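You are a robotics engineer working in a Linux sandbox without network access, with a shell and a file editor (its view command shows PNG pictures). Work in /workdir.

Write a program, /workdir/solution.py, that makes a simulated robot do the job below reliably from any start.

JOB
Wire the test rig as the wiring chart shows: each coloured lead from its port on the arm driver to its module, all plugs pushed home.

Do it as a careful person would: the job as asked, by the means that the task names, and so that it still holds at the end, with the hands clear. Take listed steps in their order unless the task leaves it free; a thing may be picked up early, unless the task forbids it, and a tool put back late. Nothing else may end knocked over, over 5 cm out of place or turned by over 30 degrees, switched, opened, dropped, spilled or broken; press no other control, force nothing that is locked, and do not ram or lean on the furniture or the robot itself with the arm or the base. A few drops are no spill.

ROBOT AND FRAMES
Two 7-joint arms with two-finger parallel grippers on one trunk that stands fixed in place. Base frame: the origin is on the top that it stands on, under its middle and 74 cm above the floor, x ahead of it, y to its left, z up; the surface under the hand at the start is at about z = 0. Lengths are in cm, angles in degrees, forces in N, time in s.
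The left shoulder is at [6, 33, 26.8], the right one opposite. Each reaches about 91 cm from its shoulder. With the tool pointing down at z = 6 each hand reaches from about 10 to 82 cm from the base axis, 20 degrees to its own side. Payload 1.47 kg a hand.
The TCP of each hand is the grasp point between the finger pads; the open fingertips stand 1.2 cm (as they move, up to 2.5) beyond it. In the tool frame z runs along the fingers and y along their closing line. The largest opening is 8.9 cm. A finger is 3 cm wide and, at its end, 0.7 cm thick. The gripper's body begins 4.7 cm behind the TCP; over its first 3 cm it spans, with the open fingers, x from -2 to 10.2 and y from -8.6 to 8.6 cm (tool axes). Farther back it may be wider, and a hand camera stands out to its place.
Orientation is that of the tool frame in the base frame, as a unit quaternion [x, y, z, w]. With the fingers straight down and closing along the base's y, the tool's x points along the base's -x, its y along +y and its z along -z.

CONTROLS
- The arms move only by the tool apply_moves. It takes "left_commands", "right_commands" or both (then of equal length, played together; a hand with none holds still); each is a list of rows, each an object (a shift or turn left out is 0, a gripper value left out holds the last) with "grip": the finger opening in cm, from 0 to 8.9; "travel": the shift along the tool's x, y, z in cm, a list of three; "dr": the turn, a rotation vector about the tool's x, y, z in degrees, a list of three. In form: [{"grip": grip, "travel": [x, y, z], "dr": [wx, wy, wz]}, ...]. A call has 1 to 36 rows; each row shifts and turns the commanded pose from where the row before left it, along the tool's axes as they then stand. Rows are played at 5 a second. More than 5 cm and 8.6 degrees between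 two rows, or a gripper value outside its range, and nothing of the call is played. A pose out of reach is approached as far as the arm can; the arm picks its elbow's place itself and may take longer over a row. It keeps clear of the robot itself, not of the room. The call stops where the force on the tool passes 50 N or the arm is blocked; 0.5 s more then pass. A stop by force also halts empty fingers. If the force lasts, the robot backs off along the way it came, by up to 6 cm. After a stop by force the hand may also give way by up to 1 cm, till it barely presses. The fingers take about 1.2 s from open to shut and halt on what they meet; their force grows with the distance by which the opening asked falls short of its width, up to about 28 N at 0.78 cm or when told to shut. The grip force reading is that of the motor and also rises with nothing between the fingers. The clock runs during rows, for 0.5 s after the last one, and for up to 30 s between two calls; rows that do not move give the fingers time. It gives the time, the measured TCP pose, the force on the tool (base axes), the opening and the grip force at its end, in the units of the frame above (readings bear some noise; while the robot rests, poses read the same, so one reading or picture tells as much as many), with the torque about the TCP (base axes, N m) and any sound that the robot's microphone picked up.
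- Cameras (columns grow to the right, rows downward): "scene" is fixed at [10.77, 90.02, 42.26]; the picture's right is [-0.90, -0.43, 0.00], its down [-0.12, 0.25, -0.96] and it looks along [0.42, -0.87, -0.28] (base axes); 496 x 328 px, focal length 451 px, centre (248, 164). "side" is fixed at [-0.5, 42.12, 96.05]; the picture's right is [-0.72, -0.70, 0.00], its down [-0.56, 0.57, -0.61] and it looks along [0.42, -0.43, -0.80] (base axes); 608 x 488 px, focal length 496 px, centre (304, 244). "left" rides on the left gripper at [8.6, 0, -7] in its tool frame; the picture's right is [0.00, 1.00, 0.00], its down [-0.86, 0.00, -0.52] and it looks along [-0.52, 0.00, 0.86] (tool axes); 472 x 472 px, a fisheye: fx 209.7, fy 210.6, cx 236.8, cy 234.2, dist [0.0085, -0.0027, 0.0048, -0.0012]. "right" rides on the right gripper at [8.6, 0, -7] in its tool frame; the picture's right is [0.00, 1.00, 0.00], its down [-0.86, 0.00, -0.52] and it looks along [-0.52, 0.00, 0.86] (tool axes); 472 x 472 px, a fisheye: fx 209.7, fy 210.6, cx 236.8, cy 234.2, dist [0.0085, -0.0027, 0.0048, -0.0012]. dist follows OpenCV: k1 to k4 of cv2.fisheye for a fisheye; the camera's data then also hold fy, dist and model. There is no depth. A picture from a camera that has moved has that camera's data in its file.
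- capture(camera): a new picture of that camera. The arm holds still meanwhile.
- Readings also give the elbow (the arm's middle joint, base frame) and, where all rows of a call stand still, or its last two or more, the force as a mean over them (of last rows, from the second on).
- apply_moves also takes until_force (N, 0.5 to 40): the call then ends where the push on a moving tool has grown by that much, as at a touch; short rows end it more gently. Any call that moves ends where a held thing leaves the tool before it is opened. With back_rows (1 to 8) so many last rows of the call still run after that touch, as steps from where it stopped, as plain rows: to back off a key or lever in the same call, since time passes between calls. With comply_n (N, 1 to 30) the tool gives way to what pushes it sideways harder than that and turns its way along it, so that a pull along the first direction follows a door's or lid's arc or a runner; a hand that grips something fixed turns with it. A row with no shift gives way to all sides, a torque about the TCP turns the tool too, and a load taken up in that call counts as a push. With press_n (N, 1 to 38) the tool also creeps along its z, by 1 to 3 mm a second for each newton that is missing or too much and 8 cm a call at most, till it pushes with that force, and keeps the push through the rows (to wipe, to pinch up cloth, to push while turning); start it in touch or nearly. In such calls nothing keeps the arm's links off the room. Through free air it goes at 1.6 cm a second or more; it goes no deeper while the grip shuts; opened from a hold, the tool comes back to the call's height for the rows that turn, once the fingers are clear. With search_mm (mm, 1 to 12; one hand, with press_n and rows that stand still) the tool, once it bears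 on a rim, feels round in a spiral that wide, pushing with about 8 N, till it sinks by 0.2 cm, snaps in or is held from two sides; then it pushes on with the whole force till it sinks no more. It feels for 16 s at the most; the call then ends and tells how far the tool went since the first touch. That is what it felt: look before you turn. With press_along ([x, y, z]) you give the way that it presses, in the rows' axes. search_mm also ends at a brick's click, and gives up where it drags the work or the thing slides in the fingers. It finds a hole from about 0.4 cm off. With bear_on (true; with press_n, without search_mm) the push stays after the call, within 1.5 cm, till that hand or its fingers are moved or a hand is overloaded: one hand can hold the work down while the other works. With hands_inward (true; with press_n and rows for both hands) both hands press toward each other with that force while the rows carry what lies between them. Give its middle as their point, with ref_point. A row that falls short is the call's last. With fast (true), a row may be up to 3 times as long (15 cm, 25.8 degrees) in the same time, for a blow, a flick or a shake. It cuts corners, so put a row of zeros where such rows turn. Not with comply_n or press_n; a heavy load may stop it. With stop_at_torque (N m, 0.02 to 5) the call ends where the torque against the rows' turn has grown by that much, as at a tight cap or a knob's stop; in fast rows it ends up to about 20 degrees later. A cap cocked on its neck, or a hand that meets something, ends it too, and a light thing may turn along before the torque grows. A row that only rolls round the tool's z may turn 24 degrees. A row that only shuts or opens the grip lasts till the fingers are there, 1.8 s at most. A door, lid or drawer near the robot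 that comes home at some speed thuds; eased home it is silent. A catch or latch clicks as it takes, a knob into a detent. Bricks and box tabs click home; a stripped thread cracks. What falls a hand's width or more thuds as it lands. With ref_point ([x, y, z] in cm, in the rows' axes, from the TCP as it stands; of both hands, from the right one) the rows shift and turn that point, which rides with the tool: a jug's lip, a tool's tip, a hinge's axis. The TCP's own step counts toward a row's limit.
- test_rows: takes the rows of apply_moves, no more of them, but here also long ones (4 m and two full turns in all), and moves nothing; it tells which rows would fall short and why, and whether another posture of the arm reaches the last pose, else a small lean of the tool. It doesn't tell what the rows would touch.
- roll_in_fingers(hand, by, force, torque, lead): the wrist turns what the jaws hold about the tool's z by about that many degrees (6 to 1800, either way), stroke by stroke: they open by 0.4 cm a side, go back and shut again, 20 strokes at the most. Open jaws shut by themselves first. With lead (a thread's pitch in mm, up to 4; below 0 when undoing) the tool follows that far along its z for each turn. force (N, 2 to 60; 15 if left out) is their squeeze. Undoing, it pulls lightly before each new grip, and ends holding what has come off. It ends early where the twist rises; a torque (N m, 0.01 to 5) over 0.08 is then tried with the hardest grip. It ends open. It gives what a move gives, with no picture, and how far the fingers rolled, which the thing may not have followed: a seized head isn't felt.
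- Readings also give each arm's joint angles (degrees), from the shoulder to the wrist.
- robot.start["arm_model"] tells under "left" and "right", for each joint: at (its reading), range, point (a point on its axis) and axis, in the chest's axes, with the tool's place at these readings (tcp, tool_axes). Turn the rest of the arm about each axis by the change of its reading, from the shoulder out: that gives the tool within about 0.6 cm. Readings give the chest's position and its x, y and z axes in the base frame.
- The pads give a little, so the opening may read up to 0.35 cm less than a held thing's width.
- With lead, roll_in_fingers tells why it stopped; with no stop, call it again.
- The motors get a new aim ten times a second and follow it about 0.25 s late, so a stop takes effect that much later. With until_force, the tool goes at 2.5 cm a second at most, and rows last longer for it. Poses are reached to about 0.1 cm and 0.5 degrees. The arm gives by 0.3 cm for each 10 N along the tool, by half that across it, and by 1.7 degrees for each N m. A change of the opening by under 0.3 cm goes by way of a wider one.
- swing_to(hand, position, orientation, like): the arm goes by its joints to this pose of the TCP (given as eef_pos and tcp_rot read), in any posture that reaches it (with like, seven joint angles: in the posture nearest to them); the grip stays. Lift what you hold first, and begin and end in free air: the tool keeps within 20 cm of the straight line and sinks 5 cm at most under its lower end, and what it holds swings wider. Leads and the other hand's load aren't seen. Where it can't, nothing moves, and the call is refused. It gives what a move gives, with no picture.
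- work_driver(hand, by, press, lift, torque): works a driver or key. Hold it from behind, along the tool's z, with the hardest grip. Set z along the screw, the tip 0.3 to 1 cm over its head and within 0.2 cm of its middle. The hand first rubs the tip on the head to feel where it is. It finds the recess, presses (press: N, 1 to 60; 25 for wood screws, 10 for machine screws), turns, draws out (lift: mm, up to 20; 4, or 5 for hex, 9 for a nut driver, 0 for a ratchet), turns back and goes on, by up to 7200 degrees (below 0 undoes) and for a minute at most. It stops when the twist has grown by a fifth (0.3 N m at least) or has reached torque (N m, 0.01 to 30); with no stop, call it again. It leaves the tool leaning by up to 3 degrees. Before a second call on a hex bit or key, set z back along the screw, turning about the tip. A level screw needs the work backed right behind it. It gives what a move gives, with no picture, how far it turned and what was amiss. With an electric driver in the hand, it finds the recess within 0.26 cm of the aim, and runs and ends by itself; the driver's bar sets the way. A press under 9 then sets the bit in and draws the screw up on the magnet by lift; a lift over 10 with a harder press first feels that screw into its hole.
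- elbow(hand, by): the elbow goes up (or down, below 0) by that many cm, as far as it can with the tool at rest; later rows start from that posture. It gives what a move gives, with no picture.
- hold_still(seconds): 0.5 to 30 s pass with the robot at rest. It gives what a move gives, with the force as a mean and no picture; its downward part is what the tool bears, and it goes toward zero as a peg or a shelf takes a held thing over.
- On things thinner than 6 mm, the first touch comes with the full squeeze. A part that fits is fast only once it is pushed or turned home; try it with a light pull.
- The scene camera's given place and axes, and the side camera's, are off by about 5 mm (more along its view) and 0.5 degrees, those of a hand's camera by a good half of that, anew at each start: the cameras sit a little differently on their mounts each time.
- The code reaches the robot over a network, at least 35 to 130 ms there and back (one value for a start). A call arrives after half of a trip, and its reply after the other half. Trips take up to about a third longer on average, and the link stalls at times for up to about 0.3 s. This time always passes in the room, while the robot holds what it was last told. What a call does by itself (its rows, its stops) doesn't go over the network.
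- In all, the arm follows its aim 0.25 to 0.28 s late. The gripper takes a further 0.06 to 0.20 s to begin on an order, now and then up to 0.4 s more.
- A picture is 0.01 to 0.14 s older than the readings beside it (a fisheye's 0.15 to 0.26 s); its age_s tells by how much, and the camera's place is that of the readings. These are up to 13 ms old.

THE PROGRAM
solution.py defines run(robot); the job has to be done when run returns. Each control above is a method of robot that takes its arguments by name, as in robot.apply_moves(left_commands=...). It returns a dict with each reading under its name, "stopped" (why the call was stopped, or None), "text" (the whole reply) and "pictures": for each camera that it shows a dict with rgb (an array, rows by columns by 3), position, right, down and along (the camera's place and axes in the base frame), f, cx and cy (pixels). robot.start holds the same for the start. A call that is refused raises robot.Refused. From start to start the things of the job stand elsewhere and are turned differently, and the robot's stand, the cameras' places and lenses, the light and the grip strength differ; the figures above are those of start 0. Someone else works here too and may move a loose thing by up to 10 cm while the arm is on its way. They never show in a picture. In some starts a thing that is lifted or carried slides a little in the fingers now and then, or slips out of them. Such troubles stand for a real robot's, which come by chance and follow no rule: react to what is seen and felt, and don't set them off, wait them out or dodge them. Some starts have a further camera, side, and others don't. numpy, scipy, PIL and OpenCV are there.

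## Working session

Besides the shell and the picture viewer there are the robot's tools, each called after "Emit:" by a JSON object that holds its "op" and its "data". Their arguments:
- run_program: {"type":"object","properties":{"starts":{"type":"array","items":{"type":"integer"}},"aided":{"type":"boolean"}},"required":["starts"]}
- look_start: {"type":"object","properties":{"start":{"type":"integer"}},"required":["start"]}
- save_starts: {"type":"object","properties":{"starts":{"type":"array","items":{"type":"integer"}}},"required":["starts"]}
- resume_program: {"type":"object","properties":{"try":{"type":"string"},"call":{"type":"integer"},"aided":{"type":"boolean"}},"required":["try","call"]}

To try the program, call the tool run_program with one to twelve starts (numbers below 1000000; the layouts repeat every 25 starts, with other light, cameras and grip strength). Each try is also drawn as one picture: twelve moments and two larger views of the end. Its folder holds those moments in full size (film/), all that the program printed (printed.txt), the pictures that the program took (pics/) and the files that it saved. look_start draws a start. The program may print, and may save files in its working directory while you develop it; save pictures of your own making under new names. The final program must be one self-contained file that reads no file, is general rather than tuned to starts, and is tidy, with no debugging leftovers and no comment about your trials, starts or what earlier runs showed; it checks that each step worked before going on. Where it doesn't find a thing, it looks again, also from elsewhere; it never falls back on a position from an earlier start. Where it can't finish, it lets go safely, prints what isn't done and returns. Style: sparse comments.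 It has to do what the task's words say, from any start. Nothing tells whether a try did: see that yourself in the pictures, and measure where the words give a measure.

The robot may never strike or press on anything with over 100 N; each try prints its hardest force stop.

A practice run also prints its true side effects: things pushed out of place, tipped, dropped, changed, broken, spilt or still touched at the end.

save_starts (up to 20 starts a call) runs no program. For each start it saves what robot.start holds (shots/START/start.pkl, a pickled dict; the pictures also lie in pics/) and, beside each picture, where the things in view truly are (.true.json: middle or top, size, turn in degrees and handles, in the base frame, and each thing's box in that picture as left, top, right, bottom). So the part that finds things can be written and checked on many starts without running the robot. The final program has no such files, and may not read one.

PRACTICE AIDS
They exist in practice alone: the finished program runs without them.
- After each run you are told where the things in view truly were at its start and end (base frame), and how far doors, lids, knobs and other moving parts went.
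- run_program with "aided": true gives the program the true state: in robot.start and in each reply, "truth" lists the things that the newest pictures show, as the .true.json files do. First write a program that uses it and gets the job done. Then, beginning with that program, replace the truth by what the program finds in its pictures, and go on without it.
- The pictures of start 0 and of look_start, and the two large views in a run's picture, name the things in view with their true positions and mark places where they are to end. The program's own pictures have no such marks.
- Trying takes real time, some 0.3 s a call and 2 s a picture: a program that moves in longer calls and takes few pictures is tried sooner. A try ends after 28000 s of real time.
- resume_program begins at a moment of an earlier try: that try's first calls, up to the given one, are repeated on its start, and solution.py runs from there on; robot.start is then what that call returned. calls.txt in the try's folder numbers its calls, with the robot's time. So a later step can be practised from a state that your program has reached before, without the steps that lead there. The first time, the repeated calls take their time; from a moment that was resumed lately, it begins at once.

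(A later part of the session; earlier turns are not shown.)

```bash
cd /workdir; sed -n 880,1480p solution.py | head -c 29000
```

```text
    """A loose plug turns till its wire leaves it about as a free bow would."""
    if plug.socket is not None:
        return plug
    chord, yaw = other.tail - plug.tail, plug.pose.yaw
    bow = np.interp(np.linalg.norm(chord), [7, 17, 25, 31, LENGTH], [95, 83, 60, 42, 0])
    off = min((wrap(np.degrees(np.arctan2(chord[1], chord[0])) + 180 + s * bow - yaw) for s in (1, -1)), key=abs)
    if abs(off) < 15 or not plug.quality:
        return plug
    return placed(*plug.pose.o[:2], 10 * round((yaw + off - np.copysign(10, off)) / 10))


class Lead:
    """Two plugs and the wire from the first to the second, as seen or (with no wire given) as foreseen."""

    def __init__(self, plugs, wire=None):
        self.plugs, self.seen = plugs, wire is not None
        self.wire = wire if self.seen else drape(*plugs)
        self.loose = any(p.socket is None for p in plugs)

    @cached_property
    def balls(self):
        x, y, z = self.wire.T
        return np.r_[np.c_[x, y, np.where(z < 0.5, WIRE, z), np.full(len(z), WIRE)], self.plugs[0].balls, self.plugs[1].balls]

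    def beyond(self, end, length=5.):
        """The lead's balls without one plug and the given length of its wire."""
        along = np.linspace(0, span(self.wire), KNOTS)[::1 - 2 * end]
        return np.r_[self.balls[:KNOTS][along > length], self.plugs[1 - end].balls]

    def flips(self, end, y):
        """Whether this plug passes its partner on the way to y."""
        return (y - self.plugs[1 - end].pose.o[1]) * (self.plugs[end].pose.o[1] - self.plugs[1 - end].pose.o[1]) < 0

    def after(self, end, goal):
        """The lead with one plug taken to a socket or a spot, and the cost of the strain that puts on it."""
        old, other = self.plugs[end], self.plugs[1 - end]
        new = placed(*goal) if isinstance(goal, tuple) else placed(goal)
        chord = (new.pose.o - other.pose.o) * [1, 1, 0]
        apart = np.linalg.norm(chord)
        if other.socket is None:
            strain = max(apart - 29, 0) * 0.25
            if apart > 33:
                other = placed(*(other.pose.o + unit(chord) * (apart - 33))[:2].round(), round(other.pose.yaw, -1))
        else:
            strain = max(apart - 28, 0) * 0.4 + max(apart - 32, 0) * 3
        strain += max(6 - abs(chord[1]), 0) * 0.4
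        if self.flips(end, new.pose.o[1]):
            strain += 4 if None in (new.socket, other.socket) else 2.5
        if new.socket is None:
            strain += 0.3 + max(5 - np.linalg.norm(new.pose.o - old.pose.o), 0)
        for _ in range(2):
            new, other = relaxed(new, other), relaxed(other, new)
        return foreseen((other, new) if end else (new, other)), strain


foreseen = lru_cache(20000)(Lead)


def obstacles(leads, colour, end, length=5.):
    return np.concatenate([lead.beyond(end, length) if c == colour else lead.balls for c, lead in leads.items()])


def crowding(plug, balls, sure=False):
    """How surely (0 to 1) the balls are in the fingers' way at this plug: those of plugs, the raised ones, and all."""
    p = plug.pose.into(balls[:, :3])
    gaps = np.maximum(abs(p[:, 0] + 1.8) - 1.7, abs(p[:, 1]) - 2.05) - balls[:, 3]
    solid, raised = gaps[balls[:, 3] > WIRE].min(), gaps[balls[:, 2] > 0.55].min(initial=9)
    gaps = np.array([solid, raised, raised]) * 5 if sure else np.array([2 * solid, raised - 0.2, gaps.min() + 0.3]) * 0.8
    return 0.5 - 0.5 * np.tanh(gaps)


TAKING, TAKING_BURIED, LAYING = np.array([[TUG - BRUSH, BRUSH, 0], [TUG - BRUSH, 0, BRUSH], [3, 3, 0.5]])


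class Planner:
    """Orders the moves so that no plug gets buried under a wire or is lifted from beneath one.

    A move is (colour, end, goal), the goal being a socket or a spot to lay the plug down for the time being.
    """

    def __init__(self, hand, leads, wiring, home, tries):
        self.leads, self.wiring, self.home, self.tries = leads, wiring, home, tries
        self.rng = np.random.default_rng(0)
        self.awkward = lru_cache(None)(lambda plug: awkwardness(hand, plug))
        plugs = {(c, e): plug for c, lead in leads.items() for e, plug in enumerate(lead.plugs)}
        self.neighbours = {a: [b for b in plugs if b != a and crowding(plugs[a], plugs[b].balls, True)[0] > 0.5] for a in plugs}
        self.freeing = {a: 3 if ways_in(hand, plugs[a], FRONT_GRASPS, obstacles(leads, *a)) else 8
                        for a in plugs if self.neighbours[a]}
        for name in ('alone', 'crowded', 'crossed', 'played'):
            setattr(self, name, lru_cache(50000)(getattr(self, name)))

    def alone(self, lead, end, goal):
        """A move as if no other lead were there: its outcome, effort, trouble in grasping, and how it drags on a wire above."""
        moved, strain = lead.after(end, goal)
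        way = abs(moved.plugs[end].middle[1] - lead.plugs[end].middle[1])
        trouble = self.awkward(lead.plugs[end]) + crowding(lead.plugs[end], lead.beyond(end), lead.seen) @ TAKING
        drag = (1 + way / 10) * (2 if lead.flips(end, moved.plugs[end].pose.o[1]) else 1) + 3 * isinstance(goal, tuple)
        return moved, 1 + strain + way / 200, trouble, min(drag, 10)

    @staticmethod
    def crowded(lead, end, other):
        shares = crowding(lead.plugs[end], other.balls, lead.seen and other.seen)
        return (np.array([TAKING, TAKING_BURIED, LAYING]) @ shares).tolist()

    @staticmethod
    def crossed(lead, other):
        return [(int(i), int(j), bool(lead.wire[i, 2] < other.wire[j, 2])) for i, j in zip(*crossings(lead.wire, other.wire))]

    def hooks(self, lead, end, stamps, other, others_stamps):
        """How badly another wire lies over this one; the part near a plug that was moved later lies on top."""
        def layer(stamps, knot):
            return max(stamps[0] * (knot < 42), stamps[1] * (knot > 18))
        return sum(1 - 0.8 * abs(end - i / KNOTS) for i, j, lower in self.crossed(lead, other)
                   if (layer(stamps, i), not lower) < (layer(others_stamps, j), True))

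    def played(self, plan):
        """The cost of these moves, the leads after them, each plug's last move, and the pairs of leads hooked together."""
        if not plan:
            return 0., self.leads, {c: (0, 0) for c in self.leads}, {}
        total, leads, stamps, links = self.played(plan[:-1])
        (colour, end, goal), n = plan[-1], len(plan)
        lead, own = leads[colour], stamps[colour]
        moved, effort, trouble, drag = self.alone(lead, end, goal)
        total += effort + self.tries[colour, end] * (0.7 ** n + isinstance(goal, tuple))
        for c, other in leads.items():
            if c != colour:
                trouble += self.crowded(lead, end, other)[max(stamps[c]) > own[end]]
                if hooked := max(self.hooks(lead, end, own, other, stamps[c]), links.get((colour, end, c), 0)):
                    links = {**links, (colour, end, c): hooked}
                    detour = sum(dist(moved.plugs[end].tail, p.tail) for p in other.plugs)
                    total += drag * hooked * (2 if other.loose else min(0.4 + 0.1 * max(detour - 32, 0), 1.5))
                if isinstance(goal, tuple):
                    total += self.crowded(moved, end, other)[2]
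        jammed = not own[end] and any(not stamps[c][e] for c, e in self.neighbours[colour, end])
        total += self.freeing[colour, end] if jammed else min(trouble, TUG + 0.2 * trouble)
        return total, {**leads, colour: moved}, {**stamps, colour: (own[0], n) if end else (n, own[1])}, links

    def cost(self, plan):
        return self.played(tuple(plan))[0]

    def mended(self, plan):
        """The plan with one last move into a fitting socket for each plug that isn't home, and none after it."""
        goals = {}
        for colour, lead in self.leads.items():
            def agreement(sockets):
                return sum(2 * (lead.plugs[e].socket == s) + ((colour, e, s) in plan) for e, s in enumerate(sockets))
            for end, socket in enumerate(max(itertools.permutations(self.wiring[colour]), key=agreement)):
                if not (lead.plugs[end].socket == socket and socket in self.home):
                    goals[colour, end] = socket
        moves = []
        for colour, end, goal in plan:
            if (colour, end) in goals:
                moves.append((colour, end, goal if isinstance(goal, tuple) else goals.pop((colour, end))))
        return moves + [(*plug, socket) for plug, socket in goals.items()]

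    def varied(self, plan):
        plan, pick = list(plan), self.rng.integers
        n, kind = pick(len(plan)), pick(10)
        colour, end, goal = plan[n]
        spot = colour, end, SPOTS[pick(len(SPOTS))]
        if kind < 3:
            plan.insert(pick(len(plan)), plan.pop(n))
        elif kind < 5:
            rest = [m for m in plan if m[0] != colour]
            n = pick(len(rest) + 1)
            plan = rest[:n] + [m for m in plan if m[0] == colour] + rest[n:]
        elif kind < 6:
            plan = [(c, e, sum(self.wiring[c]) - g if c == colour and not isinstance(g, tuple) else g) for c, e, g in plan]
        elif isinstance(goal, tuple):
            plan[n:n + 1] = [spot] if kind < 9 else []
        elif kind < 8:
            plan.insert(pick(n + 1), spot)
        return self.mended(plan)

    def improve(self, plan, rounds):
        """Simulated annealing, starting from the plan so far."""
        best = plan = self.mended(plan)
        least = cost = self.cost(plan)
        for heat in np.tile(np.geomspace(2, 0.3, 150 * len(plan) ** 2), rounds):
            candidate = self.varied(plan)
            if (new := self.cost(candidate)) < cost + heat * self.rng.exponential():
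                plan, cost = candidate, new
                if cost < least - 0.05:
                    best, least = plan, cost
        return best


# Hand poses (x, y, z, yaw, pitch) to look from: first in the base frame for the left hand, then in the rig's frame.
SEARCH = [(38, 12, 27), (38, 2, 27), (44, 20, 27), (33, -10, 27), (32, 14, 30), (50, 5, 30), (42, -18, 27)]
SOCKET_VIEWS = [(-2.5, 20, 13, 10, 25), (-7, 8, 10, 40, 0), (-7, -4, 10, -30, 0), (-2.5, -20, 13, 0, 25)]
CHART_VIEWS = [(1, -10, 25, 0, 60), (1, 0, 25, 0, 60), (-3, -16, 24, -5, 65), (3, 6, 28, 10, 55)]
BENCH_VIEWS = [(-13, -20, 17, 38, 9), (5, -6, 16, -10, -22), (-14, 3, 16, -5, -5), (2, 31, 16, 35, -30)]
MORE_VIEWS = [(-11, 22, 16, 15, -10), (0, 10, 16, 20, -20), (-2, -20, 16, 0, -20)]
CARRY, HANGING = 8.5, 52.  # the height of a carried plug, and of one whose lead is to hang free
MOVES = 80


class Stuck(Exception):
    pass


def mirrored(hand, x, y, z, yaw=0., pitch=0.):
    return posed(x, y * hand.side, z, yaw * hand.side, pitch)


def look_from(hand, frame):
    hand.straighten()
    hand.travel(frame, grip=WIDE)
    return hand.look()


def withdraw(hand):
    hand.straighten()
    hand.travel(hand.ground.inv() * mirrored(hand, 36, 46, 32, 30))


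def locate_rig(hand):
    """The rig's rough pose in the base frame, once two views agree on it."""
    found = []
    for pose in SEARCH:
        rig, score = find_rig(look_from(hand, mirrored(hand, *pose)))
        if score > 0.45:
            if any(np.linalg.norm(rig.o - other.o) < 2 and abs(rig.yaw - other.yaw) < 4 for other in found):
                return rig
            found.append(rig)
    raise Stuck('the rig was not found')


def set_up(robot):
    """Find the rig and give the hand on its side, calibrated on the sockets, with the views taken for that."""
    hand, idle = Hand(robot, 'left'), Hand(robot, 'right')
    withdraw(idle)
    rig = locate_rig(hand)
    if rig.o[1] < -2:
        withdraw(hand)
        hand = idle
    views = []
    for shift in (0, 2, -2):
        views += [look_from(hand, rig * (mirrored(hand, *pose) + [-abs(shift) / 2, shift, 0])) for pose in SOCKET_VIEWS]
        for reach in (1.4, 0.6, 0.3):
            rig, agreeing = adjust(rig, views, hand.mount, reach)
        if agreeing >= 10:
            hand.ground, hand.frame = rig, rig.inv() * hand.frame
            for view in views:
                view.given = rig.inv() * view.given
            return hand, views
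    raise Stuck('the sockets were not found')


def read_wiring(hand, views):
    for pose in CHART_VIEWS:
        hand.move(hand.at_height(20))
        chart = look_from(hand, mirrored(hand, *pose))
        if wiring := read_chart(chart, views):
            return wiring
        views = views + [look_from(hand, posed(-1, y + pose[1] / 4, 14, 0, 30)) for y in (20, -20)]
    raise Stuck('the chart could not be read')


def as_lead(plugs, wire, before):
    """A lead from what was seen of it, with its ends in the same order as before."""
    def shift(plugs):
        return sum(np.linalg.norm(a.middle - b.middle) for a, b in zip(plugs, before.plugs))
    if before and shift(plugs[::-1]) < shift(plugs):
        plugs, wire = plugs[::-1], wire[::-1]
    return Lead(plugs, wire)


class Job:
    def __init__(self, hand, wiring):
        self.hand, self.wiring = hand, wiring
        self.leads, self.plan, self.view_shift = {}, [], np.zeros(3)
        self.tries, self.misses, self.snags, self.tugs = Counter(), Counter(), Counter(), defaultdict(list)  # by plug
        self.seated = {}  # the colour in each socket where a plug was felt to go home
        self.least_depth = defaultdict(lambda: -0.12)  # a plug seen farther out than this is pushed again
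        self.held, self.thickness = None, 0.  # the plug's pose in the hand, and the opening on it

    def survey(self):
        """Look at the leads; where something is missing, from more places, and from others the next time."""
        hand, views = self.hand, []
        for poses in (BENCH_VIEWS, MORE_VIEWS):
            frames = [mirrored(hand, *pose) + self.view_shift for pose in poses]
            frames.sort(key=lambda f: f.o[1], reverse=bool(hand.frame.o[1] > 0))
            views += [look_from(hand, frame) for frame in frames]
            bench = Bench(views, self.seated)
            if bench.complete:
                break
        self.view_shift = np.random.uniform([-1, -4, 0], [2, 4, 5]) * (not bench.complete)
        self.leads = {c: as_lead(bench.plugs[c], wire, self.leads.get(c)) for c, wire in bench.wires.items()}
        depths = {(p.socket, c): p.pose.o[0] for c, plugs in bench.plugs.items() for p in plugs}
        still = {s: c for s, c in self.seated.items() if depths.get((s, c), -9) > self.least_depth[s]}
        self.seated = {} if hand.heard('pop') > len(self.seated) - len(still) else still
        for socket, colour in self.seated.items():
            self.least_depth[socket] = max(self.least_depth[socket], min(depths[socket, colour], 0.06) - 0.09)

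    def undone(self):
        return [c for c, sockets in self.wiring.items() if any(self.seated.get(s) != c for s in sockets)]

    def work(self):
        searches = 0
        for _ in range(MOVES):
            self.survey()
            if not self.undone():
                return
            planner = Planner(self.hand, self.leads, self.wiring, self.seated, self.tries)
            self.plan = planner.improve(self.plan, 1 if self.plan else 6)
            searches = 0 if self.plan else searches + 1
            if searches > 5:
                raise Stuck('a lead was not found')
            while self.plan:
                colour, end, goal = self.plan[0]
                at_goal = self.leads[colour].plugs[end].socket == goal
                self.tries[colour, end] += 1
                if not (self.push_home(colour, end) if at_goal else self.carry_out(colour, end, goal)):
                    break
                self.plan.pop(0)
                if not at_goal:
                    break

    def carry_out(self, colour, end, goal):
        """After a missed grasp the plug is first taken elsewhere by its front, and then counts as trapped."""
        lead, misses = self.leads[colour], self.misses[colour, end]
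        plug, other = lead.plugs[end], lead.plugs[1 - end]
        ways = self.ways(colour, end, goal, FRONT_GRASPS if misses >= 1 else GRASPS + FRONT_GRASPS)
        trapped = plug.socket is None and (not ways or misses >= 2)
        self.snags[colour, end] += trapped
        if trapped or self.snags[colour, end] >= 3:
            self.free(colour, end)
            return False
        grasp, to = ways[0] if ways else (GRASPS[0], goal)
        if not self.take(colour, end, grasp):
            return False
        if grasp in GRASPS:
            self.back_out(plug, obstacles(self.leads, colour, end))
        moved = lead.after(end, to)[0]
        target = moved.plugs[end]
        passing = [other.pose + [-2, 0, 7]] if lead.flips(end, target.pose.o[1]) and abs(other.pose.yaw) < 30 else []
        done = self.carry(passing, target.pose + (UP if target.socket is None else [-2.5, 0, 0]),
                          min(3 + 4 * self.tries[colour, end], 12))
        self.snags[colour, end] += 1.5 * (not done and self.holding())
        done = done and (target.socket is None or self.insert(colour, to))
        self.put_down(plug.pose)
        if done:
            self.leads[colour] = moved
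        return done and (to == goal or isinstance(goal, tuple))

    def ways(self, colour, end, goal, grasps):
        """Grasps that have room at the plug, each with the goal, or with a free spot near it if it can't serve there."""
        hand, lead, balls = self.hand, self.leads[colour], obstacles(self.leads, colour, end)
        plug, target, tries = lead.plugs[end], lead.after(end, goal)[0].plugs[end], self.tries[colour, end]

        def serves(grasp, goal):
            here, there = (grasp_frame(p.pose, grasp) for p in (plug, lead.after(end, goal)[0].plugs[end]))
            return feasible(hand, there) and abs(hand.wrist(there)[2] - hand.wrist(here)[2]) < 175

        def trouble(spot):
            moved, strain = lead.after(end, spot)
            return (strain + awkwardness(hand, moved.plugs[end]) + crowding(moved.plugs[end], balls) @ LAYING
                    + np.linalg.norm(target.pose.o[:2] - spot) / 12 + 0.2 * tries * np.random.rand())

        ways = ways_in(hand, plug, grasps, balls)
        grasps = sorted(ways, key=lambda g: grasps.index(g) + 6.5 * bool(ways[g]) + 0.5 * tries * np.random.rand())
        for goal in [goal] + sorted(SPOTS, key=trouble):
            if serving := [(g, goal) for g in grasps if serves(g, goal)]:
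                return serving
        return []

    def come_down(self, frame, opening, way):
        """Bring the open fingers to frame, till they touch something."""
        hand = self.hand
        if way:
            hand.grip(0)
        if way and hand.width < 0.15:
            hand.move(way[0] + 4 * UP, within=0.1)
            hand.move(way[0], step=1, until_force=3)
            hand.move(way[1], step=0.7, until_force=6, within=0.15)
            hand.grip(opening)
        else:
            hand.move(frame * Frame(2.2 * UP), grip=opening, within=0.15)
        hand.move(frame, step=0.4, until_force=3.5, within=0.3)

    def take(self, colour, end, grasp):
        """Come down on a plug, with a last look on the way, and shut the fingers on it."""
        hand, plug = self.hand, self.leads[colour].plugs[end]
        lying = plug.middle[2] < 1.02 and abs(plug.pose.pitch) < 4
        pose = flat(*plug.pose.o[:2], plug.pose.yaw, HALF) if lying else posed(*plug.pose.o, plug.pose.yaw, plug.pose.pitch)
        self.misses[colour, end] += 0.5
        if not hand.hover(grasp_frame(pose, grasp) * Frame(5.5 * UP), 3.2):
            return False
        seen, overlap = fit_plug([hand.look()], colour, pose, (0.3, 0.3, 0, 5, 0, 0))
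        if not overlap or overlap[0] < 0.7 or np.linalg.norm(seen.o - pose.o) > 1:
            return False
        self.misses[colour, end] += 0.5
        frame, opening = grasp_frame(seen, grasp), opening_for(grasp)
        self.come_down(frame, opening, way_in(hand, frame, opening, Plug(seen).top, obstacles(self.leads, colour, end)))
        if hand.near(frame, 0.4):
            if grasp in PIN_GRASPS:
                hand.move(frame + -0.7 * seen.A[:, 0], step=0.4, within=0.15)
            hand.grip(0)
            if (0.15 < hand.width < 0.65) if grasp in PIN_GRASPS else (-0.25 < hand.width - 2 * HALF < 0.14):
                held = hand.frame.inv() * seen
                self.held, self.thickness = posed(held.o[0], 0, held.o[2], 180 * grasp[3], held.pitch), hand.width
                self.misses[colour, end] = 0
                return True
        self.let_go(opening)
        return False

    def back_out(self, plug, balls):
        """Draw the held plug out of its socket, or from under what lies over its front unless that pulls a wire taut."""
        hand, start, loose = self.hand, self.hand.frame, plug.socket is None
        near = plug.pose.into(balls[balls[:, 2] > 0.55, :3])
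        clear = start + -3 * plug.pose.A[:, 0] + 0.3 * UP * loose
        if (not loose or (abs(near[:, :2] + [0.7, 0]) < [2.8, 2.2]).all(1).any()) and feasible(hand, clear):
            if not hand.move(clear, step=0.3, until_force=2.5 if loose else 35):
                hand.move(start + 0.3 * UP * loose)

    def holding(self):
        if self.hand.width < 0.7 * self.thickness:
            self.held = None
        return self.held is not None

    def holding_at(self, pose):
        """The hand's frame that puts the held plug at this pose."""
        return pose * self.held.inv()

    def carry(self, passing, target, pull):
        """Lift the plug and bring it to target; it goes over its partner side by side, so that the wire rolls over."""
        hand = self.hand
        start = hand.frame * self.held
        lifted, over = (Frame([min(p.o[0], x), p.o[1], CARRY], p.A) for p, x in ((start, -1.5), (target, -4)))
        passing = [p for p in passing if feasible(hand, self.holding_at(p))]
        return hand.move(*map(self.holding_at, [lifted, *passing, over, target]), until_force=pull) and self.holding()

    def check_hold(self, colour):
        """See whether the plug still sits well in the fingers, and how far along."""
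        hand = self.hand
        pose, overlap = fit_plug([hand.look()], colour, hand.frame * self.held, (0.3, 0, 0, 0, 0, 0), (9, 6, 3), held=True)
        if not self.holding() or not overlap or overlap[0] < 0.4:
            return False
        shift = (hand.frame * self.held).into(pose.o)[0] * (overlap[0] > 0.65)
        # From the camera a plug that slid back looks like one that slid down.
        self.held = self.held * Frame([shift, 0, 0] if shift > -0.3 else [shift / 2, 0, shift / 2])
        return True

    def press(self, force, **search):
        along = FLIP @ self.hand.frame.A.T @ [1, 0, 0]
        self.hand.heard('snap')
        self.hand.play([{'grip': 0}] * 4, press_n=force, press_along=along.tolist(), **search)
        return self.hand.heard('snap')

    def insert(self, colour, socket):
        hand, home = self.hand, Frame(socket_at(socket))
        for force, search in ((18, 4), (24, 8)):
            hand.bend_wrist()
            if not self.check_hold(colour) or not feasible(hand, self.holding_at(home + [-0.35, 0, 0])):
                break
            if not hand.move(self.holding_at(home + [-1.3, 0, 0]), within=0.06) or not self.holding():
                break
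            if self.press(force, search_mm=search):
                self.seated[socket] = colour
            elif not self.holding():
                break
            elif not self.check_hold(colour) or (hand.frame * self.held).o[0] < -0.35:
                hand.move(hand.frame + [-2, 0, 0], step=1)
                continue
            self.let_go(back=0.9)
            return True
        return False

    def push_home(self, colour, end):
        """Press a plug that sits in its socket, but isn't known to be home."""
        if not self.take(colour, end, GRASPS[1]):
            return False
        done = self.press(20) or self.holding() and (self.hand.frame * self.held).o[0] > -0.2
        if done:
            socket = self.leads[colour].plugs[end].socket
            self.seated[socket], self.least_depth[socket] = colour, max(self.least_depth[socket] - 0.04, -0.2)
        self.let_go(back=0.9)
        return done

    def put_down(self, *elsewhere):
        """Lay a plug that is still held on the table, clear of the rig, and leave."""
        hand = self.hand
        if not self.holding():
            return
        for pose in (hand.frame * self.held, *elsewhere):
            spot, now = flat(min(pose.o[0], -5), pose.o[1], pose.yaw, HALF + 0.05), hand.frame * self.held
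            if now.o[2] > 2.5:
                hand.move(self.holding_at(spot + (now.o[2] - spot.o[2]) * UP), until_force=5)
            if not self.holding() or hand.move(self.holding_at(spot), step=0.6, until_force=3) or hand.stopped:
                break
        self.let_go()

    def let_go(self, opening=JAWS, back=0.):
        """Open and rise; a wire that pulls at the fingers is given slack, so that it drops off.

        After a press the arm still aims ahead of where it is, so it then goes back first.
        """
        hand, self.held = self.hand, None
        hand.grip(opening)
        hand.move(hand.frame + [-back, 0, 0.2], hand.frame + [-back, 0, 6], within=1.5)
        for _ in range(3):
            slack = hand.frame + 3 * unit(hand.force * [1, 1, 0])
            if np.linalg.norm(hand.force) > 4.5 and feasible(hand, slack):
                hand.move(slack)

    def free(self, colour, end):
        """Tug at a trapped plug; one that stays trapped, or whose wire holds it back, is drawn out by its partner."""
        self.misses[colour, end] = 0
        if self.snags[colour, end] < 3:
            self.tug(colour, end)
        else:
            self.snags[colour, end] = 0 if self.draw_out(colour, 1 - end) else 1

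    def draw_out(self, colour, end):
        """Lift the whole lead clear of the others by this plug, and lay it down on top of them."""
        hand, plugs, balls = self.hand, self.leads[colour].plugs, obstacles(self.leads, colour, end)

        def path(x, y, aside):
            """The held plug's way, for the hanging one to land at x, y with the held one beside it."""
            return [posed(x + 7, y, HANGING), posed(x + 7, y, HANGING - 10), posed(x - 2, y + aside / 3, HANGING / 2),
                    posed(x, y + aside, CARRY), posed(x, y + aside, HALF + 1)]

        def trouble(x, y, aside):
            laid = sum(awkwardness(hand, p) + crowding(p, balls) @ LAYING for p in (placed(x, y), placed(x, y + aside)))
            beyond = sum(not feasible(hand, grasp_frame(pose, GRASPS[0])) for pose in path(x, y, aside))
            return laid + 9 * beyond + abs(y - plugs[1 - end].middle[1]) / 10 + 0.5 * np.random.rand()

        x, y, aside = min(itertools.product((-10, -15), range(-18, 19, 3), (-9, 9)), key=lambda place: trouble(*place))
        ways = self.ways(colour, end, (x, y + aside), GRASPS)
        if not ways or not self.take(colour, end, ways[0][0]):
            return False
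        self.back_out(plugs[end], balls)
        done = hand.move(hand.at_height(OVER), *map(self.holding_at, path(x, y, aside)), until_force=6)
        self.put_down(plugs[end].pose)
        return done

    def pinches(self, wire, balls):
        """Places to pinch the wire near its start, with their cost, their distance along it and the way in."""
        along = distances(wire)
        for k, flip in itertools.product(np.flatnonzero((along > 2.2)[:-2] & (along < 24)[:-2]), (0, 180)):
            ahead = wire[k - 2] - wire[k + 2]
            frame = posed(*wire[k, :2], TIPS + max(wire[k, 2] - 0.7, 0) - 0.15, np.degrees(np.arctan2(ahead[1], ahead[0])) + flip)
            if feasible(self.hand, frame):
                way = way_in(self.hand, frame, PINCH, wire[max(k - 3, 0):k + 4, 2].max() + 0.4, balls[balls[:, 2] > 0.4])
                lying = max(0.3 - finger_gap(frame, PINCH, balls[balls[:, 2] <= 0.4]), 0)
                cost = 0.2 * along[k] + 4 * lying + (6 if way is None else 0.6 * bool(way)) + 0.4 * np.random.rand()
                yield cost + abs(self.hand.wrist(frame)[1] - 50) / 200, along[k], frame, way

    def tug(self, colour, end):
        """Pull a plug that the fingers can't get at to a free place, by its wire; each time harder and by another part."""
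        hand, lead, earlier = self.hand, self.leads[colour], self.tugs[colour, end]
        plug, other, around = lead.plugs[end], lead.plugs[1 - end], obstacles(self.leads, colour, end, 20)
        _, along, frame, way = min(self.pinches(lead.wire[::1 - 2 * end], around), default=[0, 0, None, None],
                                   key=lambda p: p[0] + sum(abs(p[1] - e) < 2 for e in earlier))
        if frame is None:
            return
        earlier.append(along)
        slack, reach = np.clip((along - 3) / 6, 0, 1), np.linalg.norm((plug.pose.o - frame.o)[:2])

        def trouble(there):
            return (awkwardness(hand, there) + crowding(there, around) @ TAKING + abs(there.pose.yaw) /
```

```bash
cd /workdir; cp solution.py final_v2.py; tail -n 60 solution.py; cat dev/sum.sh; ls runs | tail -n 14
```

```text
            ahead = wire[k - 2] - wire[k + 2]
            frame = posed(*wire[k, :2], TIPS + max(wire[k, 2] - 0.7, 0) - 0.15, np.degrees(np.arctan2(ahead[1], ahead[0])) + flip)
            if feasible(self.hand, frame):
                way = way_in(self.hand, frame, PINCH, wire[max(k - 3, 0):k + 4, 2].max() + 0.4, balls[balls[:, 2] > 0.4])
                lying = max(0.3 - finger_gap(frame, PINCH, balls[balls[:, 2] <= 0.4]), 0)
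                cost = 0.2 * along[k] + 4 * lying + (6 if way is None else 0.6 * bool(way)) + 0.4 * np.random.rand()
                yield cost + abs(self.hand.wrist(frame)[1] - 50) / 200, along[k], frame, way

    def tug(self, colour, end):
        """Pull a plug that the fingers can't get at to a free place, by its wire; each time harder and by another part."""
        hand, lead, earlier = self.hand, self.leads[colour], self.tugs[colour, end]
        plug, other, around = lead.plugs[end], lead.plugs[1 - end], obstacles(self.leads, colour, end, 20)
        _, along, frame, way = min(self.pinches(lead.wire[::1 - 2 * end], around), default=[0, 0, None, None],
                                   key=lambda p: p[0] + sum(abs(p[1] - e) < 2 for e in earlier))
        if frame is None:
            return
        earlier.append(along)
        slack, reach = np.clip((along - 3) / 6, 0, 1), np.linalg.norm((plug.pose.o - frame.o)[:2])

        def trouble(there):
            return (awkwardness(hand, there) + crowding(there, around) @ TAKING + abs(there.pose.yaw) / 60
                    + max(there.pose.o[0] + 3.5, 0) + 0.15 * max(-10 - there.pose.o[0], 0)
                    + max(abs(there.middle[1]) - RIG_HALF, 0) + max(np.linalg.norm(there.middle - other.middle) - 29, 0))

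        def cost(to):
            line = (plug.pose.o - to.o) * [1, 1, 0]
            towed = flat(*(to.o + reach * unit(line))[:2], np.degrees(np.arctan2(line[1], line[0])), HALF)
            towed = towed if np.linalg.norm(line) > reach else plug.pose
            return ((1 - slack) * trouble(Plug(to * frame.inv() * plug.pose)) + slack * trouble(Plug(towed))
                    + 9 * (not feasible(hand, to)) + 0.1 * abs(np.linalg.norm(to.o - frame.o) - 4)
                    + 2 * max(-finger_gap(to + (frame.o - to.o) / 2 + UP, 0.4, around), 0))
        turns = (0, np.clip(-plug.pose.yaw, -60, 60))
        to = min((posed(*frame.o + [dx, dy, 0], frame.yaw + by) for dx in range(-12, 7, 2) for dy in range(-10, 11, 2)
                  for by in turns), key=cost)
        if hand.hover(frame + 6 * UP, PINCH):
            self.come_down(frame, PINCH, way)
            hand.move(hand.frame + 0.08 * UP)
            hand.grip(0)
            if hand.width > 0.2:
                hand.move(hand.frame + UP)
                hand.move(to + 1.2 * UP, step=1, until_force=min(2 + 3 * len(earlier), 14))
                hand.move(hand.frame + -0.7 * UP, until_force=3)
        self.let_go(PINCH)


def run(robot):
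    job = None
    try:
        hand, views = set_up(robot)
        job = Job(hand, read_wiring(hand, views))
        job.work()
    except (Stuck, robot.Refused, ValueError, IndexError, cv2.error) as error:
        print('Stopped:', error)
    if job is None:
        print('Not done: no lead is plugged in.')
        return
    print(f'Not done: {", ".join(job.undone())}.' if job.undone() else 'All leads are plugged in as the chart shows.')
    with suppress(robot.Refused):
        job.put_down()
        job.hand.travel(mirrored(job.hand, -12, 8, 26), grip=WIDE)
#!/bin/bash
for d in /workdir/runs/$1*; do echo "## $d $(tail -1 $d/printed.txt)"; python3 - $d/log.txt ${2:-190} <<'P'
import sys,re
line='';W=int(sys.argv[2]);last=''
for l in open(sys.argv[1]):
    l=l.rstrip();t=l[:10].split('/')[-1].strip();r=l[10:].strip()
    if l.startswith('        ') and '#' not in l[:20]: continue
    m=re.search(r"===== \('(\w)\w+', (\d), (.*)\) (\w+)",l)
    if m:
        line+=' %s%s>%s%s'%(m[1],m[2],m[3].replace(' ',''),'' if m[4]=='True' else '!');continue
    if re.search(r'find_rig|read_chart \{|adjust|fit_plug|check_hold True|take True|carry True|press 1|insert True|__init__ S\d+ True|heard: snap|ways \[\(\(1.95, 0, -0.3, 0\)|straighten|improve',l):
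        if 'improve' in l and not last: last=1;print('  ',r[:W])
        if '__init__' in l: line+=' '+r.split()[1]
        continue
    if line: print('  ',line);line=''
    r=r.replace('left hand out of reach, approached as far as the arm can','OOR').replace("; cp now lies on the row's line, as far along as the tool got",'').replace('stopped in row ','stop').replace(' (left hand)','')
    print(t,re.sub(' +',' ',r)[:W])
print('  ',line,'end',t)
P
done
043_start770
043_start772
044_start775
044_start778
044_start780
044_start782
044_start783
044_start787
044_start788
044_start793
044_start794
044_start795
044_start796
044_start797
```

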